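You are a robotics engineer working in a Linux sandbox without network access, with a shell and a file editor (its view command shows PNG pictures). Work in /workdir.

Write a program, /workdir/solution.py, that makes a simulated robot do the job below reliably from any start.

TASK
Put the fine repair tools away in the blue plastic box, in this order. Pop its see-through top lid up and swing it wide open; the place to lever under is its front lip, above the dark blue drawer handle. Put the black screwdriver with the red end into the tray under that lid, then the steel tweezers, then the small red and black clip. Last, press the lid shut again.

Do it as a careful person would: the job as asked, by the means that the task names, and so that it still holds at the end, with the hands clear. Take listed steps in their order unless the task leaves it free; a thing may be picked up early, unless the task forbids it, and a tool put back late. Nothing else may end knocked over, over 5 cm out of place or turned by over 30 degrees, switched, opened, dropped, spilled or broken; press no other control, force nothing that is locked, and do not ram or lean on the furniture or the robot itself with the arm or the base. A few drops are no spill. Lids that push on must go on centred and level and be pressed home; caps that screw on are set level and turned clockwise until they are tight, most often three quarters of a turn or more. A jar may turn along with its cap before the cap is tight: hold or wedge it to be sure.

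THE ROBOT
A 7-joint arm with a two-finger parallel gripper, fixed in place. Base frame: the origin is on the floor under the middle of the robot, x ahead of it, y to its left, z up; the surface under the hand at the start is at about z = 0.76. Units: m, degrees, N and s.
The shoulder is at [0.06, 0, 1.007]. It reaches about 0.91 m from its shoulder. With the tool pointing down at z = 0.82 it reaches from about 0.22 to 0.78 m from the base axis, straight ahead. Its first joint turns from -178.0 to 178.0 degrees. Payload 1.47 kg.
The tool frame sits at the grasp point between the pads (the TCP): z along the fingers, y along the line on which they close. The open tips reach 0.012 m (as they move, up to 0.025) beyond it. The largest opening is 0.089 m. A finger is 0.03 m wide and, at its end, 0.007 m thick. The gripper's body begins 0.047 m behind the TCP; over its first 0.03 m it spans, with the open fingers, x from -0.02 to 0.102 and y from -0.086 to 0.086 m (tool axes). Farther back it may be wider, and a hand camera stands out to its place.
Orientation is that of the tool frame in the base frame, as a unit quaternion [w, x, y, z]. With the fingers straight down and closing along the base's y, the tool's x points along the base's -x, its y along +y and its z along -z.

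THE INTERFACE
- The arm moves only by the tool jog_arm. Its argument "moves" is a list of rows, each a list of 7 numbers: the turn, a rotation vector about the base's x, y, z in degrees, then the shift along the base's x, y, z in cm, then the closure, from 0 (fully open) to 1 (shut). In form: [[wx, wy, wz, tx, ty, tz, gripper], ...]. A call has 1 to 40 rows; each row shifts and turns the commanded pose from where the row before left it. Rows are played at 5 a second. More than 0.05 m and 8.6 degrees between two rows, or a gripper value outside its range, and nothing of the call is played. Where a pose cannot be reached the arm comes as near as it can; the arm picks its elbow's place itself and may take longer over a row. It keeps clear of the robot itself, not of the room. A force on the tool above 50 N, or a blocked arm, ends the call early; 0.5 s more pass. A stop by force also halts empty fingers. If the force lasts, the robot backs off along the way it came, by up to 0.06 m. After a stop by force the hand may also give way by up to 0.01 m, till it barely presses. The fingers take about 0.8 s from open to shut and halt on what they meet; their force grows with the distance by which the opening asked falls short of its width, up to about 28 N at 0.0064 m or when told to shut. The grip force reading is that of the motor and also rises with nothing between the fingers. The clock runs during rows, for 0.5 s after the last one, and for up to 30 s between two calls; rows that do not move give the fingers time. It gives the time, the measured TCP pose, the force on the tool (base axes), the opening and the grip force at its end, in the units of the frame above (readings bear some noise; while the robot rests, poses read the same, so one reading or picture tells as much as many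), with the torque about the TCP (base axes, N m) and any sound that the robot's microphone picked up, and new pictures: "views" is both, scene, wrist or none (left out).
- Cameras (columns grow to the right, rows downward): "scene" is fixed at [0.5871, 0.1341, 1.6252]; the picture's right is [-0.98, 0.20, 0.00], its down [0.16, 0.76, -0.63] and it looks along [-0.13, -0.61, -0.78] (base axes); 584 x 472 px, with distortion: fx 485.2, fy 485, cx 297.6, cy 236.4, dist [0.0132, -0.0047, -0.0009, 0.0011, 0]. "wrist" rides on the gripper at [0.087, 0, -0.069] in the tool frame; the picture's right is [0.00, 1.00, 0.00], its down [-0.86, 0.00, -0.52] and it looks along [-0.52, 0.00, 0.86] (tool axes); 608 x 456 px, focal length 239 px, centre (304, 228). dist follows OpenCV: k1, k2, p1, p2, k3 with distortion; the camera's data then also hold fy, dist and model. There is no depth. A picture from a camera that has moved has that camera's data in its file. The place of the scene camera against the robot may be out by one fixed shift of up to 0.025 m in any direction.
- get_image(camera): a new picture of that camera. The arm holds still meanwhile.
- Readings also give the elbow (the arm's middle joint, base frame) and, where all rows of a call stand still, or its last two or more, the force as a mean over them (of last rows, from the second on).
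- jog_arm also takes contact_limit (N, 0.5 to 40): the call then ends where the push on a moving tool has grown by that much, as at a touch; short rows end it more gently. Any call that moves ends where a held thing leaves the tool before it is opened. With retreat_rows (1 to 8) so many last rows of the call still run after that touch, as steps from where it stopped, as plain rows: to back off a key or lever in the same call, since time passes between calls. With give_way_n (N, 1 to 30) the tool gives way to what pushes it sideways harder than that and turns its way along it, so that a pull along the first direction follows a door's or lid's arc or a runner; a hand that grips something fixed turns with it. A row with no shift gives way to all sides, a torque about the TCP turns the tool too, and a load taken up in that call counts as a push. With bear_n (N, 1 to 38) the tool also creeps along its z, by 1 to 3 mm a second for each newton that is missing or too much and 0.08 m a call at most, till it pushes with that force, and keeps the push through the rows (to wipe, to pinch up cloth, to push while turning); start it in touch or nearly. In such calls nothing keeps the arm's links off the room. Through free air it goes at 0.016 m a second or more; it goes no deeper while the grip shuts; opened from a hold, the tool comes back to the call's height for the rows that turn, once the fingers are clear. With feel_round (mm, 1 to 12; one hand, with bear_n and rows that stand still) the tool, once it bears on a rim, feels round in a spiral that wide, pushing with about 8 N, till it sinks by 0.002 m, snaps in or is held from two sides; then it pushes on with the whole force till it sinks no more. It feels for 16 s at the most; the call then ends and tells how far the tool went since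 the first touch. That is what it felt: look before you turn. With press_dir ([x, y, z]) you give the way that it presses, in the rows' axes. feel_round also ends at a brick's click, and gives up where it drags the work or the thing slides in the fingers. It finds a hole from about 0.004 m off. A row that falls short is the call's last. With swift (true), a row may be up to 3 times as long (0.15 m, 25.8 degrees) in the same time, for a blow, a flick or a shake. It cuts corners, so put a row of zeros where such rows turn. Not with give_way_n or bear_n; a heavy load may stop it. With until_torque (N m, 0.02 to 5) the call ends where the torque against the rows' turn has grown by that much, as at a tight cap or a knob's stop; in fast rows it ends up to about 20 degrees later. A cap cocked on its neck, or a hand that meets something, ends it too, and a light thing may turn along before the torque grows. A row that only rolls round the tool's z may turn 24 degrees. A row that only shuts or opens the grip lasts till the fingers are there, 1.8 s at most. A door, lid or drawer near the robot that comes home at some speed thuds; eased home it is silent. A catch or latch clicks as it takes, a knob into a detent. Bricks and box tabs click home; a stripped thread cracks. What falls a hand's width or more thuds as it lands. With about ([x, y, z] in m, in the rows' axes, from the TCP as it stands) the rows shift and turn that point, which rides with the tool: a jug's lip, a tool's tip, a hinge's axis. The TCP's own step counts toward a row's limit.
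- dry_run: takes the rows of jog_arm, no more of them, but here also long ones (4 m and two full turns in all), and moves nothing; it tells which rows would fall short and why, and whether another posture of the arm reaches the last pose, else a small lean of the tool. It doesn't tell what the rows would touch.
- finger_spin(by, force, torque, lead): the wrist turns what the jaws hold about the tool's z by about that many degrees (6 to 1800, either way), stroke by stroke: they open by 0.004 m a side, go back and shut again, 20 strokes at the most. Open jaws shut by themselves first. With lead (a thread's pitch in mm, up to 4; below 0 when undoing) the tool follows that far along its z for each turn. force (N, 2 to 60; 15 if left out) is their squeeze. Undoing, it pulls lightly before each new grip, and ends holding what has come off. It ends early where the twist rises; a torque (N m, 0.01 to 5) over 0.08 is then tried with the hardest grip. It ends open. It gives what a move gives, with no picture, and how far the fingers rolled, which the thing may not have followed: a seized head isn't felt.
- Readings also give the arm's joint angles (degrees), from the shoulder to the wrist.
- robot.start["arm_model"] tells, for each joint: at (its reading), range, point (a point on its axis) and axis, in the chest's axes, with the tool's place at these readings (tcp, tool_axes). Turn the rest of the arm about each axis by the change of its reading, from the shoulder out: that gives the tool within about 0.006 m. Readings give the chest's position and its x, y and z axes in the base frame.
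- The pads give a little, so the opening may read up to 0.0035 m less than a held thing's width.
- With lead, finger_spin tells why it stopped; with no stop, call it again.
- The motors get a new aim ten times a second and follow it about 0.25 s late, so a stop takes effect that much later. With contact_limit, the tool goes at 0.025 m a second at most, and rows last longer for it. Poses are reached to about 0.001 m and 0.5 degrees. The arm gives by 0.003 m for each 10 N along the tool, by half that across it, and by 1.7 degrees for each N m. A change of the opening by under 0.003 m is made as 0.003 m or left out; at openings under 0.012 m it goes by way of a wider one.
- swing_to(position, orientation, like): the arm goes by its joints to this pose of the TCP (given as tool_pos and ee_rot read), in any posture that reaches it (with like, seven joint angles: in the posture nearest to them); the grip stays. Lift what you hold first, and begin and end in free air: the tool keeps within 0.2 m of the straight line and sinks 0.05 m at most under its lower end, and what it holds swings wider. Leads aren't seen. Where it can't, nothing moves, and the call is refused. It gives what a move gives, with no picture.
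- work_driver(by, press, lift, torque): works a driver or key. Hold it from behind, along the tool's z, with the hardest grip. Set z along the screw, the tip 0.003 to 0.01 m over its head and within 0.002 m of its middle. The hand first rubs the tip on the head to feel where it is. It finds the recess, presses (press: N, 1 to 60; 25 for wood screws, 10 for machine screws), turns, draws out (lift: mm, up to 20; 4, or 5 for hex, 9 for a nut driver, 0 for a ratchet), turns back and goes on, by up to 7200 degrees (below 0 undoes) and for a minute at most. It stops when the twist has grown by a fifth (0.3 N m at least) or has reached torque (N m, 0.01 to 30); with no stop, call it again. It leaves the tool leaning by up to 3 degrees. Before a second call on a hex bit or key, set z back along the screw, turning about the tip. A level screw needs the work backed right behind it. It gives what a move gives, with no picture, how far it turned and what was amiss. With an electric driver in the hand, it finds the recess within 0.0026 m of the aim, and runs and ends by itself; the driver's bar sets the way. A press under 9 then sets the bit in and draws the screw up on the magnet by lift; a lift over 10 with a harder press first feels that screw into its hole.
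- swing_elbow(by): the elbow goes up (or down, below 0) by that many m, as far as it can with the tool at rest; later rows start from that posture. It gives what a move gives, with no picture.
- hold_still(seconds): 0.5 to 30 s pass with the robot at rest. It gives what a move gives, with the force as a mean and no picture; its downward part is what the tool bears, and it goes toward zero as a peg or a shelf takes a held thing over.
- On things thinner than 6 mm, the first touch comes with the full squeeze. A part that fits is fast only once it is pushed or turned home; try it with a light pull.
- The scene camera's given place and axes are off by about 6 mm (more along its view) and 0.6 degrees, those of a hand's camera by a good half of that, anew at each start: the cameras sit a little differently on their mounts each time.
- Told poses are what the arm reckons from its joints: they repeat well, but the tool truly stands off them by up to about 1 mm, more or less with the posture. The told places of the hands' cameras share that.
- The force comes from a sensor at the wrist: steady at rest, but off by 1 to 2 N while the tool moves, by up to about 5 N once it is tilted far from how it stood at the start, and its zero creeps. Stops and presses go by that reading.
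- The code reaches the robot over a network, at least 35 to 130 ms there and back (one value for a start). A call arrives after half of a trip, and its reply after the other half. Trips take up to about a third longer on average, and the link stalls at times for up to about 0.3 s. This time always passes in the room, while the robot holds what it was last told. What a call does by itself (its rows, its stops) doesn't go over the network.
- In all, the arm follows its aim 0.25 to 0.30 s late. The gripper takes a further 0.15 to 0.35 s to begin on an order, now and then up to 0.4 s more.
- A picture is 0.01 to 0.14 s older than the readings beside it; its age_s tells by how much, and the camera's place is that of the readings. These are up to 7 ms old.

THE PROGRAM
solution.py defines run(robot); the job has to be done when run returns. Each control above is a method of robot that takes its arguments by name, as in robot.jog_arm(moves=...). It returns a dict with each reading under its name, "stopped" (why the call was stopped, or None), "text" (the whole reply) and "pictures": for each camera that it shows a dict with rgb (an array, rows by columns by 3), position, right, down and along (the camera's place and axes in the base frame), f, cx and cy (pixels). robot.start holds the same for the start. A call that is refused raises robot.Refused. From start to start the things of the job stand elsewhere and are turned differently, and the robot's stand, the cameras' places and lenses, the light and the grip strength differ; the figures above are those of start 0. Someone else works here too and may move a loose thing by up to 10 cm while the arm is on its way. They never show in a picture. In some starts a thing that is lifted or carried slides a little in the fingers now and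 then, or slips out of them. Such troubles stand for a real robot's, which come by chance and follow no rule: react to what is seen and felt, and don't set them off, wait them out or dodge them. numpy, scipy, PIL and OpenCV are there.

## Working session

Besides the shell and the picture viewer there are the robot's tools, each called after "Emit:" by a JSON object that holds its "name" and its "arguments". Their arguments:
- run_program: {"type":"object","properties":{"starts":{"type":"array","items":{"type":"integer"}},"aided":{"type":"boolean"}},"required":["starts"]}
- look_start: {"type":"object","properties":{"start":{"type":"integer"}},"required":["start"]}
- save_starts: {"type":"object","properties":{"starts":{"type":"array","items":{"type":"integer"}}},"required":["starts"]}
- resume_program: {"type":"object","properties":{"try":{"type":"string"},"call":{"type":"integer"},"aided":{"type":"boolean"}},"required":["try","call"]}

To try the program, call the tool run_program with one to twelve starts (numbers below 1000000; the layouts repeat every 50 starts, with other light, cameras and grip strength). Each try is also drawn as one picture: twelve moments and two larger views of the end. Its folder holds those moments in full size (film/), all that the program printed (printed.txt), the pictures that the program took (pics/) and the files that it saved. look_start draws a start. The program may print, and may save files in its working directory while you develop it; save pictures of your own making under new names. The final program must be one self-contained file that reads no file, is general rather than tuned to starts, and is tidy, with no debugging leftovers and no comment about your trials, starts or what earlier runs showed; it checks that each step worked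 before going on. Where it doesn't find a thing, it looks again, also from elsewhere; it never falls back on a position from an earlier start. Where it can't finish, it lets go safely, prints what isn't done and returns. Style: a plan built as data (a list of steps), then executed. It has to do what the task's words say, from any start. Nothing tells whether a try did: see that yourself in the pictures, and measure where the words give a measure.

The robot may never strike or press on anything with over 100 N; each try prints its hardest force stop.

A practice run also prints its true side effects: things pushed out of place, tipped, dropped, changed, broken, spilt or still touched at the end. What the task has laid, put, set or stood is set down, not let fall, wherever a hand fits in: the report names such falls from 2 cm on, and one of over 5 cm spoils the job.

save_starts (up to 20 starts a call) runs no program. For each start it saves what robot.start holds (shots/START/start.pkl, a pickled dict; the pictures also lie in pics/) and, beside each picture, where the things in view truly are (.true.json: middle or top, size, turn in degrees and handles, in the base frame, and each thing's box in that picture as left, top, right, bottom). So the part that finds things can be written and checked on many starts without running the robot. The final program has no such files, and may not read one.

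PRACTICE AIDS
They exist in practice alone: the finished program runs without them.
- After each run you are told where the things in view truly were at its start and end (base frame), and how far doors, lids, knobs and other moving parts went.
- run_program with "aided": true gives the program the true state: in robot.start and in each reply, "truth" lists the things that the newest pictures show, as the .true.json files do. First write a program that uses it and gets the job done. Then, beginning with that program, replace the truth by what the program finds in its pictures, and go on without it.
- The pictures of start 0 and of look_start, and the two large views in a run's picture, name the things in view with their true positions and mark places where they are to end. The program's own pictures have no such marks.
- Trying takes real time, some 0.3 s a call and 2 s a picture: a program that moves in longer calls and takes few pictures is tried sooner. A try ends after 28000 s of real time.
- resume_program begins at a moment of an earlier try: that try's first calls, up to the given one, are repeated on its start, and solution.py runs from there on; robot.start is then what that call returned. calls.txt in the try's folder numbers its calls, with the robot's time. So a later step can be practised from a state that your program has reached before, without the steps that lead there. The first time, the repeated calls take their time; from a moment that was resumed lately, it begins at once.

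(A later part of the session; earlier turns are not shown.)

```bash
cd /workdir && cat src/2_vision.py
```

```text
# ------------------------------------------------------------------ pictures

# What one finger hides from the wrist camera at three openings (in focal lengths).
FINGER_OUTLINE_WIDTHS = (0.0, 0.03, FULL_OPEN)
FINGER_OUTLINES = np.array([
    [[.09, .09], [.00, .09], [.00, .30], [.00, .77], [.85, .77], [.26, .43], [.16, .21]],
    [[.22, .08], [.11, .08], [.09, .30], [.15, .77], [.92, .77], [.44, .40], [.32, .25]],
    [[.52, .17], [.40, .17], [.34, .37], [.48, .77], [1.25, .77], [.92, .55], [.70, .50]]])
HOUSING_EDGE = 0.76

# The silhouette of an open finger's end (tool frame).
FINGER_END = np.array([[0.015, 0.0518, 0.0], [0.015, 0.0518, 0.0100], [0.015, 0.0462, 0.0100],
                       [0.014, 0.0444, 0.0092], [-0.014, 0.0444, 0.0092], [-0.014, 0.0444, -0.010]])


class View:
    """A picture of the wrist camera, with the channels BRIGHT, WARM, GREEN and RED.
    They are NaN wherever the view is blocked."""

    def __init__(self, picture, mount_error=np.zeros(3), width=None):
        self.axes = np.array([picture["right"], picture["down"], picture["along"]], float)
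        self.position = picture["position"] + mount_error @ self.axes
        self.f = picture["f"]
        self.centre = np.array([picture["cx"], picture["cy"]])
        rgb = picture["rgb"].astype(np.float32)
        red, green, blue = np.log(rgb + 0.12 * np.percentile(rgb, 80) + 1).transpose(2, 0, 1)
        bright = (red + green + blue) / 3
        self.image = np.dstack([bright - np.percentile(bright, 80), red - blue, green - (red + blue) / 2,
                                red - np.maximum(green, blue)]).astype(np.float32)
        self.plain = rgb / np.float32(np.percentile(rgb, 80))
        if width is not None:
            shares = [np.interp(width, FINGER_OUTLINE_WIDTHS, row) for row in np.eye(3)]
            outline = np.tensordot(shares, FINGER_OUTLINES, 1)
            for side in (-1, 1):
                self.blot(self.centre + self.f * (outline * [side, 1] - mount_error[:2] / 0.1))
            self.image[int(self.centre[1] + self.f * HOUSING_EDGE):] = np.nan

    def blot(self, outline):
        cv2.fillPoly(self.image, [np.clip(outline, -5000, 5000).astype(np.int32)], (np.nan,) * 4)

    def without(self, points):
        """The same view with the convex body of these points blotted out."""
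        other = copy(self)
        other.image = self.image.copy()
        other.blot(cv2.convexHull(self.project(points).astype(np.float32))[:, 0])
        return other

    def project(self, points):
        local = (np.asarray(points) - self.position) @ self.axes.T
        return self.centre + self.f * local[..., :2] / np.maximum(local[..., 2:], 1e-3)

    def sample(self, points):
        """The channels at a 2-d array of points, channel first."""
        pixels = self.project(points).astype(np.float32)
        seen = cv2.remap(self.image, pixels, None, cv2.INTER_LINEAR, borderValue=(np.nan,) * 4)
        return np.ascontiguousarray(seen.transpose(2, 0, 1))

    def edges(self, grid, cell):
        """How crisp an edge runs through each point of a level grid, as a vector of twice its angle."""
        pixels = self.project(grid).astype(np.float32)
        flat = cv2.remap(self.plain, pixels, None, cv2.INTER_CUBIC, borderMode=cv2.BORDER_REPLICATE)
        blur = max(0.0006, 0.75 * np.linalg.norm(grid.mean((0, 1)) - self.position) / self.f) / cell
        fine, soft = cv2.GaussianBlur(flat, (0, 0), blur), cv2.GaussianBlur(flat, (0, 0), 2.3 * blur)
        down, right = np.gradient(fine - 0.7 * soft, 1000 * cell, axis=(0, 1))
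        nearby = cv2.dilate((down ** 2 + right ** 2).sum(-1), np.ones((2 * round(0.0018 / cell) + 1,) * 2))
        return np.array([(down ** 2 - right ** 2).sum(-1), (-2 * down * right).sum(-1)]) / (nearby + 0.02 ** 2)


BRIGHT, WARM, GREEN, RED, EDGE = range(5)


def ramp(value, low, high):
    """0 at low, 1 at high, and 0 for what is hidden."""
    return np.fmin(np.fmax((value - low) / (high - low), 0), 1)


def contrast(a, b):
    return np.abs(a[BRIGHT] - b[BRIGHT]) + np.abs(a[WARM] - b[WARM]) + np.abs(a[GREEN] - b[GREEN])


def peak(score, start, spans, rounds=4):
    """The parameters within spans of start at which score, a function of many rows, is highest."""
    grid = np.array(list(product(np.linspace(-1, 1, 13), repeat=len(spans)))) * spans
    for _ in range(rounds):
        scores = np.nan_to_num(score(start + grid), nan=-np.inf)
        start, grid = start + grid[scores.argmax()], grid / 3
    return start, float(scores.max())


def astride(outline, eye, gap, spacing):
    """Points on either side of a line, as an eye sees it: those to its right, those to its left."""
    lengths = np.r_[0, np.cumsum(np.linalg.norm(np.diff(outline, axis=0), axis=1))]
    marks = np.arange(spacing / 2, lengths[-1], spacing)
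    points = np.stack([np.interp(marks, lengths, column) for column in outline.T], -1)
    across = np.cross(points - eye, np.gradient(points, axis=0))
    across *= gap / np.linalg.norm(across, axis=1, keepdims=True)
    return points + across, points - across


def find_mount_error(pictures, pose):
    """How far the wrist camera sits from its told place (in its own axes), judged by the open
    fingers. They stay dark in all pictures, while the ground behind them changes."""
    view = View({**pictures[-1], "rgb": np.max([picture["rgb"] for picture in pictures], 0)})
    ends = FINGER_END * [1, -1, 1], FINGER_END[::-1]
    finger, ground = np.hstack([astride(pose.at(end), view.position, 0.0008, 0.002) for end in ends])

    def sharpness(errors):
        shifts = (errors @ view.axes)[:, None]
        return (view.sample(ground - shifts) - view.sample(finger - shifts))[BRIGHT].mean(1)
    return peak(sharpness, np.zeros(3), [0.01] * 3)


# ------------------------------------------------------------------ seeing the box

def placed(rows, points):
    """Points of the box's frame in the base frame, for each row (x, y, yaw)."""
    turns = turn("z", rows[:, 2:])
    return points @ turns.transpose(0, 2, 1) + np.c_[rows[:, :2], np.full(len(rows), TABLE)][:, None]


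def spot_box(view):
    """Roughly where the box stands: a dark blue handle under the middle of a blue tray's side."""
    def blue(rows, points):
        return -view.sample(placed(rows, points - HANDLE * [1, 1, 0]))[WARM]

    rows = block(*SEARCHED, (0, 0), 0.005)
    handle = blue(rows, HANDLE + block((-0.001, 0.005), (-0.015, 0.015), (0, 0), 0.008)).mean(1)
    flanks = blue(rows, HANDLE + block((0, 0), (-0.04, 0.04), (0, 0), 0.1)).max(1)
    dark_blue = ramp(handle - flanks, 0.1, 0.6)
    likeliest = np.argsort(-dark_blue)[:400]
    yaws = np.arange(-90, 61, 3)
    rows = np.array([[*rows[k, :2], yaw] for k in likeliest for yaw in yaws])
    inside, outside = (blue(rows, np.array(list(product(np.linspace(-0.065, 0.065, 7), (-y, y), [0.08]))))
                       for y in (0.062, 0.1))
    tray = ramp(inside, 0.0, 0.2) * ramp(inside - outside, 0.0, 0.3)
    scores = np.repeat(dark_blue[likeliest], len(yaws)) * tray.mean(1)
    x, y, yaw = rows[scores.argmax()]
    return Place(Place(np.array([x, y, TABLE]), yaw).at(-HANDLE * [1, 1, 0]), yaw, scores.max())


def fit_box(view, guess):
    """The place near the guess at which the outlines of the blue rim and handle fit the picture."""
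    angles = np.radians(np.arange(7.5, 360, 15))
    circle = np.c_[np.cos(angles), np.sin(angles)]
    rounded = np.sign(circle) * [BOX_HALF_DEPTH - 0.017, BOX_HALF_WIDTH - 0.017] + 0.016 * circle
    rim = np.vstack([np.insert(rounded, 2, z, 1) for z in (TRAY_FLOOR - 0.001, RIM_HEIGHT)])
    handle = HANDLE + np.vstack([np.insert(circle * [0.025, 0.012], 0, x, 1) for x in (0, 0.007)])
    for gap, spans in ((0.004, (0.02, 0.02, 12)), (0.0015, (0.004, 0.004, 3))):
        pairs = []
        for body in (rim, handle):
            hull = cv2.convexHull(view.project(guess.at(body)).astype(np.float32), returnPoints=False)[:, 0]
            pairs.append(astride(body[np.r_[hull, hull[0]]], guess.local(view.position), gap, 0.005))
        inside, outside = np.hstack(pairs)

        def blue_within(rows):
            step = view.sample(placed(rows, outside)) - view.sample(placed(rows, inside))
            return np.nan_to_num(np.tanh(step[WARM] / 0.4)).mean(1)
        (x, y, yaw), score = peak(blue_within, np.r_[guess.p[:2], guess.yaw], spans, 2)
        guess = Place(np.array([x, y, TABLE]), yaw, score)
    return guess


def raised_lid(view, box):
    """The angle at which the lid's blue lip shows best, and how well."""
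    angles = np.arange(45.0, 110.0)

    def blue(x, ys):
        points = block((x, x), ys, (LIP_BOTTOM + 0.003, LIP_TOP - 0.003), 0.003)
        return -view.sample(np.array([on_lid(box, angle, points) for angle in angles]))[WARM].mean(1)

    def lip(x):
        return blue(x, (-0.012, 0.012)) - np.maximum(blue(x, (0.021, 0.03)), blue(x, (-0.03, -0.021)))
    scores = np.nan_to_num([lip(x) for x in LIP_FRONT + np.linspace(-0.005, 0.005, 6)]).max(0)
    return angles[scores.argmax()], scores.max()


# ------------------------------------------------------------------ seeing the things

def level(value, half):
    """Grows from 0 towards 1 with the value and is a half at half; hidden counts for a third."""
    value = np.maximum(value, 0)
    return np.nan_to_num(value / (value + half), nan=0.33, copy=False)


def ridge(at, x, half_width, least):
    """How clearly a strip stands out from the ground on both of its sides."""
    middle, left, right = at(x, 0), at(x, half_width), at(x, -half_width)
    return level(np.minimum(contrast(middle, left), contrast(middle, right)), least + contrast(left, right))


def red_patch(at, x, half_length, half_width):
    """How clearly a patch of just this size is red."""
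    inside = [at(x + i * (half_length - 0.002), j * (half_width - 0.002))[RED]
              for i in (-1, 1) for j in (-1, 1)]
    around = [at(x + i * half_length, j * (half_width + 0.0035))[RED] for i in (-1, 0, 1) for j in (-1, 1)]
    around += [at(x + i * (half_length + 0.009), 0)[RED] for i in (-1, 1)]
    redness = (np.mean(inside, 0) + np.min(inside, 0)) / 2
    return ramp(redness, 0.15, 0.4) * level(redness - np.fmax.reduce(around), 0.4)


def black(colour):
    return ramp(colour[BRIGHT], -0.5, -1.2) * ramp(colour[RED], 0.5, 0.25)


# Each of these tells, from 0 to 1, how much the colours at(x, y) of a thing's frame look like it.

def like_screwdriver(at):
    grip = np.mean([black(at(x, 0)) for x in np.linspace(-0.038, 0.016, 7)], 0) ** 2
    edges = np.mean([level(at(x, side * 0.0075)[BRIGHT] - at(x, side * 0.003)[BRIGHT], 0.15)
                     for x in np.linspace(-0.036, 0.012, 5) for side in (-1, 1)], 0)
    shaft = np.mean([ridge(at, x, 0.004, 0.15) for x in np.linspace(0.030, 0.053, 5)], 0)
    return np.sqrt(red_patch(at, -0.050, 0.0058, 0.004) * grip * (0.4 + 0.6 * edges) * shaft)


def like_tweezers(at):
    """Bare steel takes on any colour, so what counts is an outline that tapers and ends."""
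    def lengthwise(xs, ys):
        return sum(at(x, y)[EDGE] for x, y in np.broadcast(xs, ys)) / len(xs)

    outline = [np.maximum(*[-lengthwise([x, x], (-0.0015, 0.0015)) for x in (-0.0542, -0.0555)])]
    for xs in np.split(np.linspace(-0.05, 0.049, 18), 3):
        half_widths = np.interp(xs, (-0.052, -0.012, 0.002, 0.054), (0.0041, 0.005, 0.005, 0.0011))
        outline += [lengthwise(xs, half_widths), lengthwise(xs, -half_widths)]
    strays = [lengthwise(np.linspace(-0.047, 0.007, 7), 0), lengthwise((0.062, 0.066, 0.070), 0),
              *[lengthwise((-0.061, -0.065, -0.069), y) for y in (-0.004, 0.004)],
              np.max([lengthwise((0.046, 0.052, 0.058, 0.064), side * y)
                      for side in (-1, 1) for y in (0.004, 0.0055, 0.007)], 0)]
    fit = 1 / np.mean(1 / np.maximum(outline, 0.05), 0) - 0.2 * np.maximum(strays, 0).sum(0)
    return fit * (1 - 0.6 * np.mean([black(at(x, 0)) for x in (-0.03, -0.015, 0, 0.015)], 0))


def like_clip(at):
    end = [at(x, y) for x, y in ((-0.006, -0.0035), (-0.006, 0.0035), (-0.011, -0.003), (-0.011, 0.003))]
    edges = np.mean([level(at(x, y)[BRIGHT] - np.mean(end, 0)[BRIGHT], 0.3)
                     for x, y in ((-0.009, 0.009), (-0.009, -0.009), (-0.017, 0.002), (-0.017, -0.002))], 0)
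    dark = np.mean([black(colour) for colour in end], 0)
    return red_patch(at, 0.0055, 0.0075, 0.006) * (0.1 + 0.9 * dark) * (0.6 + 0.4 * edges)


def best_matches(view, thing, middle, half_sizes, yaws, cell, count=1):
    """The likeliest places of a thing within half_sizes of the middle, turned from it by one of the yaws."""
    rim = int((thing.length / 2 + 0.022) / cell)
    columns, rows = (2 * int(half / cell) + 1 for half in half_sizes)
    xs, ys = (cell * (np.arange(n + 2 * rim) - n // 2 - rim) for n in (columns, rows))
    grid = middle.at(np.dstack([*np.meshgrid(xs, ys), np.full((len(ys), len(xs)), thing.seen_at)]))
    flat, edges = view.sample(grid)[[BRIGHT, WARM, GREEN, RED, BRIGHT]], view.edges(grid, cell)
    hidden = np.isnan(flat[BRIGHT])
    best, headings = np.zeros((2, rows, columns))
    for yaw in yaws:
        steps = turn("z", yaw)[:2, :2] / cell
        flat[EDGE] = np.where(hidden, 0.15, np.tensordot(turn("z", 2 * yaw)[:2, 0], edges, 1))

        def at(x, y):
            i, j = np.rint(steps @ (x, y)).astype(int) + rim
            return flat[:, j:j + rows, i:i + columns]
        scores = thing.likeness(at)
        headings[scores > best] = yaw
        best = np.fmax(best, scores)
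    places, apart = [], int(0.03 / cell)
    for _ in range(count):
        j, i = np.unravel_index(best.argmax(), best.shape)
        origin = middle.at([xs[i + rim], ys[j + rim], 0])
        places.append(Place(origin, wrap(middle.yaw + headings[j, i]), best[j, i]))
        best[max(j - apart, 0):j + apart, max(i - apart, 0):i + apart] = 0
    return places


def sight_near(view, thing, guess, within=(0.008, 0.008)):
    """The thing's exact place near a guess."""
    return best_matches(view, thing, guess, within, thing.turn_step * np.linspace(-1.5, 1.5, 13), 0.0005)[0]


def sightings(view, thing, middle, half_sizes):
    """A few likely places of a thing, the best first."""
    coarse = best_matches(view, thing, middle, half_sizes, np.arange(0, 360, thing.turn_step), 0.0016, 4)
    return sorted((sight_near(view, thing, place) for place in coarse), key=lambda place: -place.score)


def sightings_on_table(view, thing):
    """Likely places of a thing on the part of the table that the view shows well."""
    heading = np.degrees(np.arctan2(view.axes[1, 1], view.axes[1, 0]))
    foot, height = Place(np.r_[view.position[:2], TABLE], heading), view.position[2] - TABLE
    middle = replace(foot, p=foot.at([0.55 * height, 0, 0]))
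    return sightings(view, thing, middle, (0.7 * height, 0.85 * height))


@dataclass(frozen=True)
class Thing:
    """A tool to put away. Its frame lies under its middle, with x along it."""
    name: str
    length: float
    height: float
    seen_at: float     # the height of what shows of it from above
    likeness: object
    sure: float        # the likeness from which a close look counts
    turn_step: float   # how finely its heading has to be searched
    holds: tuple       # where along it the fingers may take it, the best first
    spot: tuple        # where in the tray it is to lie

    def axis(self, place):
        """Points along the thing as it lies at this place."""
        return place.at(block((-self.length / 2, self.length / 2), (0, 0), (0, 0), 0.008))


SCREWDRIVER = Thing("screwdriver", length=0.112, height=0.009, seen_at=0.007, likeness=like_screwdriver,
                    sure=0.45, turn_step=4, holds=(-0.012, -0.003, -0.022), spot=(0, 0.035))
TWEEZERS = Thing("tweezers", length=0.110, height=0.004, seen_at=0.003, likeness=like_tweezers,
                 sure=0.47, turn_step=3, holds=(-0.008, 0.006, -0.022), spot=(0, 0.005))
CLIP = Thing("clip", length=0.027, height=0.010, seen_at=0.008, likeness=like_clip,
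             sure=0.33, turn_step=15, holds=(0.0, 0.006, -0.006), spot=(-0.04, -0.025))
```

```bash
cd /workdir && cat src/4_job.py
```

```text
# ------------------------------------------------------------------ the job

# Where the table is looked at from, and how those places differ from one survey to the next.
SURVEY_STATIONS = np.array([[0.28, -0.10, 1.0], [0.28, -0.36, 1.0], [0.28, -0.62, 1.0],
                            [0.43, -0.55, 1.0], [0.48, -0.33, 1.0], [0.56, -0.13, 1.0]])
SURVEY_SHIFTS = np.array([[0, 0, 0], [0.01, 0.10, -0.03], [-0.01, -0.08, -0.06], [0.06, 0.05, -0.04]])

# Places beside the box (in its frame), and the heights of the fingertips on the way there.
DETOURS = ((-0.08, 0.19), (-0.22, 0.10), (-0.23, 0.0), (-0.22, -0.15))
CARRY_HEIGHT, CLUTTER_HEIGHT = 0.035, 0.125

# The openings that fit round a thing, across it or, for a short one, from end to end.
ACROSS_OPENING, ENDWISE_OPENING = 0.029, 0.045
NOTHING = np.zeros((0, 3))


@dataclass(frozen=True)
class Grip(Pose):
    """A pose that takes a thing, and the opening with which the fingers come down round it."""
    opening: float


def standing_on(height, xy, axes, opening):
    """The pose with the fingertips at xy and their lowest corner at this height."""
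    pose = Pose.putting(TIPS, [*xy[:2], height], axes)
    return pose.shifted(UP * (height - pose.at(finger_points(opening))[:, 2].min()))


def gap_between(points, others):
    """The least distance between two sets of points, as seen from above."""
    return np.linalg.norm(points[:, None, :2] - others[None, :, :2], axis=2).min(initial=1.0)


class Job:
    """What the robot knows about the room, and the steps of the job with their checks."""

    def __init__(self, robot):
        self.arm = Arm(robot)
        self.mount_error = None   # of the wrist camera
        self.surveys = 0
        self.table_views = None   # from the latest survey
        self.box = None
        self.box_view = None      # from the latest look at the box
        self.lid = 0.0            # the angle by which it is open
        self.swung = False
        self.latched = False
        self.in_tray = {}         # the places of the things seen there
        self.last_laid = None
        self.load = NOTHING       # points along the held thing (tool frame)
        self.taken_from = None
        self.failed_grips = []
        self.missed_at = []       # places at which a thing did not show again

    # ---- getting about

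    def clearance(self, pose, opening, with_fingers=True):
        """How far the hand, with what it holds, stays from the box and its lid at this pose."""
        if self.box is None:
            return np.inf
        parts = [body_points(opening)] + ([finger_points(opening), self.load] if with_fingers else [])
        return box_clearance(self.box, self.lid, pose.at(np.vstack(parts)))

    def ways_to(self, goal):
        """Ways to the goal, the best first. A held thing stays low until it is beside the box."""
        here = self.arm.pose

        def at_least(pose, height):
            return drawn_in(pose.at_height(max(TABLE + height, pose.at(TIPS)[2])))

        def beside_box(xy, height, axes):
            return drawn_in(Pose.putting(TIPS, self.box.at([*xy, height]), axes))

        if self.arm.holding and here.at(TIPS)[2] < TABLE + TRAY_FLOOR:
            for xy in sorted(DETOURS, key=lambda xy: np.linalg.norm(self.box.at([*xy, 0]) - here.p)):
                yield [beside_box(xy, CARRY_HEIGHT, goal.axes), beside_box(xy, CLUTTER_HEIGHT, goal.axes), goal]
        turning = between(here, goal, 1.0, 30)
        for height in (CLUTTER_HEIGHT, 0.2, 0.3):
            yield [at_least(here, height), at_least(goal, height), goal]
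            for xy in DETOURS:
                yield [at_least(here, height), beside_box(xy, height, turning[len(turning) // 2].axes),
                       at_least(goal, height), goal]

    def travel(self, goal):
        """Goes to the goal by the first way that keeps clear of the box and its lid."""
        here, opening = self.arm.pose, self.arm.opening
        if self.clearance(goal, opening) < 0.001:
            raise Trouble("the box is in the way")
        needed = min(0.02, self.clearance(here, opening) - 0.002, self.clearance(goal, opening) - 0.002)
        for way in self.ways_to(goal):
            poses = [pose for a, b in zip([here, *way], way) for pose in between(a, b, 0.02, 12)]
            if all(spare_reach(pose) > -0.002 and self.clearance(pose, opening) >= needed for pose in poses):
                return self.arm.move(*way, step=0.015 if self.arm.holding else 0.04)
        raise Trouble("there is no clear way")

    def let_go(self):
        """Sets down what the hand holds, where it came from if possible, and rises."""
        arm = self.arm
        with suppress(Trouble):
            if arm.holding:
                self.travel(self.taken_from.shifted(UP * 0.03))
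        with suppress(Trouble):
            if arm.holding:
                arm.feel(arm.pose.at_height(TABLE - 0.005), limit=3)
                self.release()
        self.load = NOTHING
        with suppress(Trouble):
            pose = arm.pose
            if self.clearance(pose, arm.opening) < 0.02 or pose.at(TIPS)[2] < TABLE + 0.05:
                arm.move(drawn_in(pose.shifted(pose.axes[:, 2] * -0.06)), step=0.015)

    # ---- looking

    def look(self):
        return View(self.arm.picture(), self.mount_error, self.arm.width)

    def around_box(self, view):
        """The view without what the box hides of the table."""
        corners = product((HANDLE[0], BOX_HALF_DEPTH), (-BOX_HALF_WIDTH, BOX_HALF_WIDTH), (0, RIM_HEIGHT))
        return view.without(self.box.at(list(corners)))

    def survey(self):
        """Takes pictures of the whole table, each time from other places."""
        arm, pictures = self.arm, []
        stations = SURVEY_STATIONS + SURVEY_SHIFTS[self.surveys % len(SURVEY_SHIFTS)]
        poses = [drawn_in(Pose(p, hand_axes(max(0, bearing(p) + 35)))) for p in stations]
        if not self.surveys:
            arm.swing(poses[0].shifted(UP * 0.1))
        self.surveys += 1
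        for pose in poses:
            if self.clearance(pose, FULL_OPEN) > 0.03:
                self.travel(pose)
                arm.raise_elbow()
                arm.set_opening(FULL_OPEN)
                pictures.append(arm.picture())
        if self.mount_error is None:
            self.mount_error = find_mount_error(pictures, arm.pose)[0]
        self.table_views = [View(picture, self.mount_error, FULL_OPEN) for picture in pictures]

    def look_at_box(self):
        """Brings the box's place and the lid's angle up to date. If the lid does not seem to stand
        as it was left, it looks from a second place."""
        expected, seen = self.lid, None
        for stand, heading in (([-0.10, 0.09, 0.26], -28), ([-0.13, 0.05, 0.25], -12)):
            self.travel(drawn_in(Pose(self.box.at(stand), hand_axes(self.box.yaw + heading, 25))))
            self.arm.raise_elbow()
            self.arm.set_opening(FULL_OPEN)
            self.box_view = self.look()
            box = fit_box(self.box_view, self.box)
            if box.score < 0.25:
                box = fit_box(self.box_view, spot_box(self.box_view))
            if box.score > 0.25:
                angle, score = raised_lid(self.box_view, box)
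                self.box, seen = box, angle if score + box.score > 0.75 else 0.0
                if abs(seen - expected) < 10:
                    break
        if seen is None:
            raise Trouble("the box is not to be seen")
        self.lid = seen

    def find_box(self):
        """Looks the table over and takes the place at which the box fits best."""
        self.survey()
        guesses = [fit_box(view, spot_box(view)) for view in self.table_views]
        best = max(guesses, key=lambda guess: guess.score)
        if best.score < 0.2:
            raise Trouble("the box is not to be seen")
        self.box = best

    def box_is_found(self):
        if self.box is not None:
            self.look_at_box()
        return self.box is not None

    # ---- the lid

    def pop_lid(self):
        """Puts the lower of the open fingers under the lip and lifts it along its arc."""
        def finger(angle, x, z):
            axes = hand_axes(self.box.yaw, min(80, 90 - angle / 2), roll=90)
            return Pose.putting(OPEN_FINGER_TIP, on_lid(self.box, angle, [x, 0, z]), axes)

        arm, forward = self.arm, turn("z", self.box.yaw)[:, 0]
        self.travel(finger(0, -0.225, 0.10))
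        arm.move(finger(0, -0.21, -0.015))
        arm.move(finger(0, -0.183, -0.015), step=0.01)
        rim = -0.173 - arm.touch(finger(0, -0.173, -0.015), 0.004 * forward, limit=1.2)
        if not arm.feel(finger(0, rim, -0.009), finger(10, rim, -0.009), limit=8, step=0.003):
            arc = [finger(angle, -0.165, -0.009) for angle in np.arange(10, LID_LIFTED + 1, 10)]
            arm.feel(*arc, limit=5, step=0.005)
        free = arm.pose.shifted(arm.pose.axes @ [0, 0.01, -0.03])
        arm.move(free, free.shifted(-0.07 * forward), step=0.02)
        self.lid = LID_LIFTED

    def lid_is_up(self):
        self.look_at_box()
        return self.lid >= LID_UP

    def swing_lid(self):
        """Pushes the raised lid back from its inside with the shut fingers."""
        def tips(angle, x, z):
            return Pose.putting(TIPS, on_lid(self.box, angle, [x, 0, z]), hand_axes(self.box.yaw, 85, roll=90))

        if self.lid < LID_UP:
            self.pop_lid()
        start = min(self.lid, 80)
        self.travel(tips(start, -0.14, -0.14))
        self.arm.set_opening(0.0)
        self.arm.move(tips(start, -0.13, -0.10), tips(start, -0.10, -0.04), step=0.02)
        self.swung = not self.arm.feel(tips(start, -0.10, ROOF_INSIDE), tips(82, -0.11, ROOF_INSIDE),
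                                       tips(LID_WIDE_OPEN, -0.115, ROOF_INSIDE), limit=2.5, step=0.004)
        self.lid = LID_WIDE_OPEN
        self.arm.move(tips(90, -0.11, -0.10), step=0.02)

    def lid_is_wide_open(self):
        self.look_at_box()
        return self.swung and self.lid > 80

    def shut_lid(self):
        """Draws the lid down with a corner of the shut fingers and presses it into its catch."""
        def corner(angle, pitch, z=ROOF_OUTSIDE):
            y = np.interp(angle, (20, 70), (0, 0.03))
            axes = hand_axes(self.box.yaw - 25, np.interp(angle, (20, 70), (25, pitch)), roll=180)
            return Pose.putting(TIPS_BACK_CORNER, on_lid(self.box, angle, [-0.153, y, z]), axes)

        arm, start = self.arm, np.clip(self.lid + 20, 60, LID_WIDE_OPEN + 13)
        pitches = [p for p in range(30, 66, 5) if spare_reach(corner(start, p).shifted(UP * 0.055)) > 0.006]
        pitch = min(pitches, default=65)
        arm.set_opening(0.0)
        self.travel(corner(start, pitch).shifted(UP * 0.055))
        arm.feel(corner(start, pitch), limit=3, step=0.005)
        if np.linalg.norm(arm.pose.p - corner(start, pitch).p) > 0.012:
            arm.move(arm.pose.shifted(UP * 0.04))
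            raise Trouble("the fingers did not get behind the lid")
        arm.clicked = False
        arm.feel(*[corner(angle, pitch) for angle in np.linspace(start - 8, 6, 12)], limit=5, step=0.005)
        arm.feel(corner(0, pitch, ROOF_OUTSIDE - 0.012), limit=7, step=0.001)
        roof = self.box.local(arm.pose.at(TIPS_BACK_CORNER))[2] - HINGE[2]
        self.latched = arm.clicked or roof < ROOF_OUTSIDE + 0.0005
        arm.move(arm.pose.shifted(UP * 0.06))
        self.lid = 0.0

    def lid_is_shut(self):
        self.look_at_box()
        return self.latched and self.lid == 0

    # ---- the things

    def grip_for(self, thing, place):
        """The most upright grip that takes the thing where it lies, or None."""
        def cost(option):
            hold, flip, skew, pitch, side = option
            return (3 * abs(side) + (0.6 * pitch if pitch > 0 else -1.5 * pitch) + 4 * thing.holds.index(hold)
                    + 1.5 * abs(skew) + 900 * max(0, -hold if flip else hold) + (20 if flip % 180 else 0)
                    + (place.yaw + flip - bearing(place.p)) % 360 / 60)

        flips = range(0, 360, 90 if thing.length < ENDWISE_OPENING else 180)
        options = product(thing.holds, flips, (0, -8, 8), range(-20, 31, 5), range(-24, 25, 3))
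        for hold, flip, skew, pitch, side in sorted(options, key=cost):
            opening = ENDWISE_OPENING if flip % 180 else ACROSS_OPENING
            middle = place.at([hold, 0, thing.height / 2])
            axes = hand_axes(place.yaw + flip + skew, pitch, side)
            pose = standing_on(place.p[2], middle, axes, opening)
            pose = pose.shifted((middle - pose.p) @ pose.axes[:, 1] * pose.axes[:, 1] * [1, 1, 0])
            above = pose.shifted(UP * 0.055)
            if (reachable(pose) and reachable(above)
                    and all(np.linalg.norm(pose.p - failed) > 0.005 for failed in self.failed_grips)
                    and min(self.clearance(p, opening, False) for p in (pose, above)) > 0.008):
                return Grip(pose.p, pose.axes, opening)
        return None

    def look_closer(self, thing, guess):
        """Looks at a likely place from above, and at a very likely one from a second side too, as
        glare can hide a thing. Returns where the thing lies around there, or None."""
        grip = self.grip_for(thing, guess)
        above = drawn_in(grip.shifted(UP * 0.13))
        aside = Pose(above.p, above.axes @ turn("z", -np.copysign(70, wrist_roll(above))))
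        worth_both = guess.score > thing.sure and self.clearance(aside, FULL_OPEN) > 0.01
        for pose in (above, aside) if worth_both else (above,):
            opening = FULL_OPEN if self.clearance(pose, FULL_OPEN) > 0.01 else grip.opening
            self.arm.set_opening(min(opening, self.arm.opening))
            self.travel(pose)
            self.arm.set_opening(opening)
            view = self.around_box(self.look())
            place = sight_near(view, thing, guess)
            if place.score > np.clip(2 * thing.sure - guess.score, 0.5 * thing.sure, thing.sure):
                return place
            place = sightings(view, thing, guess, (0.13, 0.13))[0]
            if place.score > thing.sure:
                return place
        return None

    def locate(self, thing):
        """Finds the thing: on the tray, in the pictures of the table at hand, or else in new ones."""
        if thing in self.in_tray:
            return self.in_tray.pop(thing)
        for _ in range(2):
            if self.table_views is None:
                self.survey()
            guesses = [place for view in self.table_views
                       for place in sightings_on_table(self.around_box(view), thing)]
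            tried = []
            for guess in sorted(guesses, key=lambda guess: -guess.score):
                is_new = all(np.linalg.norm(guess.p - other.p) > 0.03 for other in tried)
                if is_new and len(tried) < 3 and guess.score > 0.4 * thing.sure and self.grip_for(thing, guess):
                    tried.append(guess)
                    place = self.look_closer(thing, guess)
                    if place:
                        return place
            self.table_views = None
        raise Trouble(f"the {thing.name} could not be found")

    def confirm(self, view, thing, place):
        """The thing's place in a new view. A place where it was missed and then found again stands."""
        seen = sight_near(view, thing, place)
        if seen.score > 0.4 * thing.sure:
            return seen
        if all(np.linalg.norm(place.p - missed) > 0.01 for missed in self.missed_at):
            self.missed_at.append(place.p)
            raise Trouble(f"the {thing.name} is no longer there")
        return place

    def pick(self, thing, place):
        """Takes the thing, looking on the way down whether it still lies there."""
        arm = self.arm
        for height in (0.045, 0.008):
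            grip = self.grip_for(thing, place)
            if grip is None:
                raise Trouble(f"the {thing.name} cannot be reached")
            arm.set_opening(grip.opening)
            if height > 0.04 or angle_between(grip, arm.pose) > 12:
                self.travel(grip.shifted(UP * 0.045))
            arm.move(grip.shifted(UP * height), step=0.015)
            view = self.look()
            place = self.confirm(view, thing, place)
        if arm.touch(grip, UP * -0.006, limit=2) > 0.007:
            self.failed_grips.append(grip.p)
            raise Trouble("something lies under the fingers")
        snug = grip.opening - 0.013
        if abs(grip.axes[2, 1]) > 0.02:
            arm.set_opening(snug)
            arm.feel(arm.pose.shifted(UP * -0.006), limit=2, step=0.001)
        arm.set_opening(0.0)
        self.taken_from = arm.pose
        if not 0.005 < arm.width < snug:
            self.failed_grips.append(grip.p)
            self.release()
            raise Trouble(f"the fingers missed the {thing.name}")
        arm.holding = True
        ground = arm.pose.at(finger_points(arm.width))[:, 2].min()
        place = self.confirm(view, thing, replace(place, p=np.r_[place.p[:2], ground]))
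        self.load = (thing.axis(place) - arm.pose.p) @ arm.pose.axes
        if grip.opening == ACROSS_OPENING:
            self.load[:, 1] = 0.0
        arm.move(arm.pose.shifted(UP * 0.03), step=0.01)

    def lay_pose(self, thing):
        """The pose that lays the held thing flat on a free part of the tray's floor."""
        def cost(option):
            back, y, heading, side = option
            return 900 * abs(back) + 500 * abs(y - thing.spot[1]) + 0.8 * abs(heading) + abs(side)

        up = UP @ self.taken_from.axes
        pitch, opening = max(0.0, np.degrees(np.arctan(up[0] / up[2]))), self.arm.loose_opening
        others = np.vstack([NOTHING, *[other.axis(place) for other, place in self.in_tray.items()]])
        options = product((0, -0.005, -0.01), np.linspace(-0.035, 0.035, 15), (0, 12, -12), range(-21, 22, 3))
        for room, (back, y, heading, side) in product((0.010, 0.006, 0.0), sorted(options, key=cost)):
            floor = self.box.at([thing.spot[0] + back, y, TRAY_FLOOR])
            pose = Pose.putting(self.load.mean(0), floor, hand_axes(self.box.yaw + heading, pitch, side))
            pose = standing_on(floor[2], pose.at(TIPS), pose.axes, self.arm.width)
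            lowered = pose.at(np.vstack([self.load, finger_points(opening)]))
            if (reachable(pose) and reachable(pose.shifted(UP * 0.045))
                    and gap_between(lowered, others) > room
                    and self.clearance(pose, opening, False) > 0.004):
                return pose
        raise Trouble("the tray cannot be reached")

    def check_load(self, thing):
        """Looks how far the held thing has slid along the fingers."""
        ends = self.arm.pose.at(self.load[[0, -1]])
        along = (ends[1] - ends[0]) / thing.length
        expected = Place(ends.mean(0), np.degrees(np.arctan2(along[1], along[0])))
        seen = sight_near(self.look(), thing, expected, within=(0.02, 0.003))
        if seen.score > 0.3 * thing.sure:
            self.load = self.load + ((seen.p - expected.p) @ along * along) @ self.arm.pose.axes

    def release(self):
        """Eases off the ground, opens the fingers a little and draws them up."""
        arm = self.arm
        arm.move(arm.pose.shifted(UP * (0.001 + 0.007 * abs(arm.pose.axes[2, 1]))))
        arm.holding, self.load = False, NOTHING
        arm.set_opening(arm.loose_opening)
        arm.move(arm.pose.shifted(UP * 0.04), step=0.01)

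    def stow(self, thing):
        """Fetches the thing and lowers it until it touches the tray's floor."""
        arm, self.last_laid = self.arm, None
        self.pick(thing, self.locate(thing))
        self.travel(self.lay_pose(thing).shifted(UP * 0.042))
        self.check_load(thing)
        goal = self.lay_pose(thing)
        arm.move(goal.shifted(UP * 0.042), goal.shifted(UP * 0.025), step=0.01)
        if not arm.feel(goal.shifted(UP * 0.006), limit=3, step=0.004):
            arm.touch(goal.shifted(UP * 0.002), UP * -0.007, limit=1.5)
        self.release()
        self.last_laid = thing

    def tray_views(self):
        """Views of the tray, taken as they are needed: from the front, then from straight above."""
        self.look_at_box()
        yield self.box_view
        self.travel(drawn_in(Pose(self.box.at([-0.08, 0.025, 0.19]), hand_axes(self.box.yaw - 25, 25, roll=180))))
        yield self.look()

    def is_stowed(self, thing):
        """Looks whether the thing lies in the tray, within its walls, and where the others lie now."""
        for view in self.tray_views():
            floor = replace(self.box, p=self.box.at([0, 0, TRAY_FLOOR]))
            for other in self.in_tray:
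                place = sightings(view, other, floor, TRAY_HALF_SIZES)[0]
                if place.score > 0.7 * other.sure:
                    self.in_tray[other] = place
            for place in sightings(view, thing, floor, TRAY_HALF_SIZES):
                inside = (np.abs(floor.local(thing.axis(place))[:, :2]) < TRAY_HALF_SIZES).all()
                if place.score > thing.sure * (0.3 if inside and self.last_laid is thing else 0.85):
                    self.in_tray[thing] = place
                    return inside
        return False


# ------------------------------------------------------------------ the plan

@dataclass(frozen=True)
class Step:
    words: str
    action: object
    check: object
    arguments: tuple = ()
    tries: int = 3


PLAN = [
    Step("find the box", Job.find_box, Job.box_is_found),
    Step("pop the lid up", Job.pop_lid, Job.lid_is_up),
    Step("swing the lid wide open", Job.swing_lid, Job.lid_is_wide_open),
    *[Step(f"put the {thing.name} into the tray", Job.stow, Job.is_stowed, (thing,), tries=6)
      for thing in (SCREWDRIVER, TWEEZERS, CLIP)],
    Step("press the lid shut", Job.shut_lid, Job.lid_is_shut),
]


def carry_out(job, step):
    """Tries a step until its check passes. After any mishap the table is looked over afresh."""
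    for _ in range(step.tries):
        for part in (step.action, step.check):
            try:
                done = part(job, *step.arguments)
            except Trouble as trouble:
                print(f"While trying to {step.words}: {trouble}.")
                job.let_go()
                done = False
        if done:
            return True
        job.table_views = None
    return False


def run(robot):
    job = Job(robot)
    for number, step in enumerate(PLAN):
        if not carry_out(job, step):
            print("Not done:", "; ".join(left.words for left in PLAN[number:]) + ".")
            return
    print("All three tools are in the tray and the lid is shut.")
```

```bash
cd /workdir && ls runs | tail -20 && cat dev/margins.py | head -60 && cat dev/wrap.py && python3 dev/margins.py 014 015 016 017 018 2>&1 | tail -40
```

```text
015_start135
015_start136
016_start106
016_start114
016_start119
016_start123
016_start137
016_start151
016_start173
016_start177
016_start184
016_start223
017_start119
017_start169
017_start173
017_start219
018_start150
018_start164
018_start166
018_start219
import glob,re,sys,numpy as np
np.set_printoptions(precision=4,suppress=True,linewidth=200)
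M={}
def add(k,v,r): M.setdefault(k,[]).append((v,r))
for f in sorted(sum([glob.glob(f'/workdir/runs/{p}*/printed.txt') for p in sys.argv[1:]],[])):
    r=f.split('/')[-2].replace('_start','/'); L=[l for l in open(f) if l.strip()]
    T=[l for l in L if ' touch ' in l]
    if T: add('rim touch',float(T[0].split('->')[1].split()[0]),r)
    for l in L:
        m=re.search(r'(near|sightings|look_closer) (\w+) (?:-> )?\[(\S+) (\S+) (\S+) y(\S+) s(\S+)\].*true \[(\S+), (\S+), (\S+)\]',l)
        if m:
            k,n=m[1],m[2]; x,y,z,_,s,tx,ty,tz=map(float,m.groups()[2:]); e=np.hypot(x-tx,y-ty)
            lvl='held' if z>0.85 else 'tray' if z>0.8 else 'table'
            if e<0.015: add(f'{k} {n} {lvl} score',s,r); add(f'{k} {n} {lvl} err',round(e,4),r)
            else: add(f'{k} {n} {lvl} FALSE',s,r)
        m=re.search(r'look_at_box  -> None \[(\S+) (\S+) \S+ y(\S+) s(\S+)\] lid (\S+) true (\S+) \[(\S+), (\S+),',l)
        if m:
            x,y,yaw,s,lid,tl,tx,ty=map(float,m.groups()); add('box dx',round(x-tx,4),r); add('box dy',round(y-ty,4),r); add('box yaw',yaw,r)
            if 40<tl<80: add('lifted',tl,r)
            if tl>80: add('wide',tl,r)
    F=[l for l in L if ' feel ' in l]; add('final click',int('click' in F[-1] or 'click' in F[-2]),r)
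for k in sorted(M):
    v=sorted(M[k])
    print(f'{k:36}{len(v):4}', *( [f'{a:g}({b})' for a,b in v[:3]] if not k.endswith(('err','FALSE')) else []),'..',*([f'{a:g}({b})' for a,b in v[-3:]] if not k.endswith('score') else []))

# ======================= development logging only
import pickle, inspect, time, traceback
LOG, KNOWN = [], {}
NAMES = {'screwdriver': 'precision screwdriver', 'tweezers': 'steel tweezers', 'clip': 'red clip'}
def note(arm, tag, cams):
    r = arm.reply
    for x in r.get('truth') or []:
        old = KNOWN.get(x['name'])
        if old and x['name'] in (*NAMES.values(), 'blue organiser box') and np.linalg.norm(np.subtract(old['centre'], x['centre'])) > 0.004 and x['centre'][2] < 0.81:
            print('   MOVED', x['name'], old['centre'], old.get('yaw'), '->', x['centre'], x.get('yaw'), x.get('tilt'), 'at', tag)
        KNOWN[x['name']] = x
    LOG.append(dict(tag=tag, truth=r.get('truth'), known=dict(KNOWN), p=arm.pose.p, axes=arm.pose.axes, width=arm.width, clock=r['clock'], cams={c: 0 for c in cams}))
_picture = Arm.picture
def picture(arm):
    p = _picture(arm); tag = '?'
    for f in inspect.stack()[1:5]:
        v = f.frame.f_locals; n = NAMES.get(getattr(v.get('thing'), 'name', ''), '')
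        t = {'survey': 'survey', 'look_closer': 'far ' + n, 'pick': ('near ' if v.get('height', 0) > 0.02 else 'down ') + n, 'check_load': 'over ' + n, 'is_stowed': 'tray ' + n,
             'box_is_found': 'box', 'lid_is_up': 'lifted', 'lid_is_wide_open': 'opened', 'lid_is_shut': 'shut'}.get(f.function)
        if t: tag = t; break
    note(arm, tag, ['wrist']); return p
Arm.picture = picture
def show(v):
    if isinstance(v, Place): return f"[{v.p[0]:.4f} {v.p[1]:.4f} {v.p[2]:.3f} y{v.yaw:.0f} s{v.score:.2f}]"
    if isinstance(v, Pose):
        l, t = lean_and_twist(v.axes); return f"<{v.at(TIPS).round(4).tolist()} h{t:.0f} pitch{np.degrees(np.arcsin(-v.axes[2,0])):.0f} side{np.degrees(np.arcsin(v.axes[2,1])):.0f} spare{spare_reach(v):.3f}>"
    if isinstance(v, (list, tuple)): return ' '.join(show(x) for x in v)
    if isinstance(v, float): return f"{v:.4f}"
    return str(v)
ARM = []
def trace(owner, name, extra=lambda a: ''):
    f = getattr(owner, name) if owner else globals()[name]
    def g(*a, **k):
        v = f(*a, **k); r = ARM[0].reply
        print(f"{r['clock']:6.1f} {name} {' '.join(x.name for x in a if isinstance(x, Thing))} -> {show(v)} {extra(a)}"); return v
    if owner: setattr(owner, name, g)
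    else: globals()[name] = g
def state(a):
    r = ARM[0].reply; return f"{show(ARM[0].pose)} F{r['ft_force']} w{r['grip_width']} j{np.round(r['joint angles']).astype(int).tolist()} {(r['stopped'] or '')[:18]} {r.get('heard', '')}"
def true_of(a):
    t = KNOWN.get(NAMES[a[1].name]); return f"true {t['centre']} {t['yaw']} tilt {t.get('tilt')}" if t else ''
for n in ('raised_lid', 'find_mount_error'): trace(None, n)
trace(Job, 'look_at_box', lambda a: f"{show(a[0].box)} lid {a[0].lid} true {KNOWN.get('organiser lid', {}).get('now')} {KNOWN.get('blue organiser box', {}).get('centre')}")
trace(Job, 'pick', lambda a: show(a[0].taken_from) + ' w' + str(ARM[0].width)); trace(Job, 'lay_pose'); trace(Job, 'look_closer', lambda a: 'guess ' + show(a[2]) + ' ' + true_of(a))
trace(Job, 'check_load', lambda a: f"load {show(Place(a[0].arm.pose.at(a[0].load.mean(0)), 0))} {true_of(a)}")
trace(Arm, 'touch', state); trace(Arm, 'feel', state)
_sightings, _near = sightings, sight_near
def sightings(views, thing, *a):
    v = _sightings(views, thing, *a)
    if inspect.stack()[1].function != 'sightings_on_table': print('       sightings', thing.name, show(v[:2]), true_of([0, thing]))
    return v
def sight_near(views, thing, *a, **k):
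    v = _near(views, thing, *a, **k)
    if inspect.stack()[1].function in ('confirm', 'check_load'): print('       near', thing.name, show(v), true_of([0, thing]))
    return v
_let_go = Job.let_go
def let_go(job):
    print('   TROUBLE', traceback.format_exc().strip().split('\n')[-1], state(0), job.arm.reply['stopped']); _let_go(job)
Job.let_go = let_go
_init = Arm.__init__
def init(arm, robot):
    _init(arm, robot); ARM.append(arm); note(arm, 'start', ['scene', 'wrist'])
Arm.__init__ = init
_run = run
def run(robot):
    t = time.process_time()
    try: _run(robot)
    except Exception: traceback.print_exc()
    finally:
        pickle.dump(LOG, open('log.pkl', 'wb')); print('cpu', round(time.process_time() - t), 'clock', ARM[0].reply['clock']); print('\n' * 3000)
lifted                                38 67.4(015/132) 67.5(015/127) 67.5(016/114) .. 68.5(014/100) 68.6(015/135) 68.7(017/173)
look_closer clip table err            48 .. 0.0033(016/123) 0.0033(017/173) 0.0044(016/184)
look_closer clip table score          48 0.22(015/123) 0.3(016/223) 0.33(017/173) ..
look_closer screwdriver table err     39 .. 0.0026(015/135) 0.003(018/164) 0.0031(015/133)
look_closer screwdriver table score   39 0.52(015/127) 0.55(014/121) 0.55(016/114) ..
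look_closer tweezers table err        41 .. 0.0034(016/137) 0.0042(014/102) 0.005(016/177)
look_closer tweezers table score      41 0.38(014/102) 0.38(014/116) 0.38(016/119) ..
near clip held FALSE                  21 .. 0(017/169) 0(017/173) 0(018/166)
near clip held err                    16 .. 0.0046(015/135) 0.0052(016/137) 0.0091(016/223)
near clip held score                  16 0.02(016/119) 0.03(015/135) 0.13(015/123) ..
near clip table FALSE                  2 .. 0(016/151) 0(018/219)
near clip table err                  131 .. 0.003(016/119) 0.0035(015/133) 0.0035(016/119)
near clip table score                131 0.08(014/101) 0.1(015/127) 0.1(015/134) ..
near screwdriver held err             37 .. 0.006(015/124) 0.0061(015/135) 0.0079(016/177)
near screwdriver held score           37 0.4(014/112) 0.4(014/116) 0.4(015/124) ..
near screwdriver table err           117 .. 0.0042(015/127) 0.0047(016/106) 0.0051(015/135)
near screwdriver table score         117 0.49(014/110) 0.49(016/106) 0.5(015/127) ..
near tweezers held FALSE               6 .. 0.24(015/136) 0.24(016/106) 0.26(015/130)
near tweezers held err                31 .. 0.0016(014/103) 0.0019(014/117) 0.0019(015/132)
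near tweezers held score              31 0.15(016/119) 0.15(018/150) 0.16(014/116) ..
near tweezers table FALSE              2 .. 0.06(014/100) 0.06(015/130)
near tweezers table err              116 .. 0.0035(016/151) 0.0039(014/112) 0.0064(015/136)
near tweezers table score            116 0.05(015/136) 0.35(014/105) 0.38(014/100) ..
rim touch                             38 -0.0027(016/114) -0.0025(015/132) -0.0024(016/123) .. 0.0015(014/100) 0.0016(016/173) 0.0029(017/173)
sightings clip table FALSE             1 .. 0.16(015/123)
sightings clip table err               2 .. 0.0032(016/123) 0.0041(015/123)
sightings clip table score             2 0.12(016/123) 0.15(015/123) ..
sightings clip tray FALSE             12 .. 0(017/169) 0(018/219) 0(018/219)
sightings clip tray err               37 .. 0.0049(017/173) 0.0055(016/184) 0.0065(016/137)
sightings clip tray score             37 0.54(015/134) 0.59(015/127) 0.6(014/116) ..
sightings screwdriver table FALSE      1 .. 0.22(015/127)
sightings screwdriver table err        6 .. 0.0021(015/124) 0.0021(016/137) 0.003(018/164)
sightings screwdriver table score      6 0.52(015/127) 0.57(018/164) 0.61(015/124) ..
sightings screwdriver tray FALSE       3 .. 0.02(017/219) 0.02(017/219) 0.03(017/169)
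sightings screwdriver tray err        79 .. 0.0061(016/137) 0.0066(016/137) 0.0069(017/219)
sightings screwdriver tray score      79 0.03(017/219) 0.15(017/219) 0.22(017/169) ..
sightings tweezers tray FALSE          4 .. 0.21(014/100) 0.21(015/130) 0.22(015/136)
sightings tweezers tray err           62 .. 0.0053(014/101) 0.006(017/173) 0.0067(017/173)
sightings tweezers tray score         62 0.46(014/100) 0.51(014/101) 0.51(016/151) ..
wide                                 168 89(016/123) 89(016/123) 89(016/123) .. 92.4(017/173) 93.6(016/173) 95(016/173)
```

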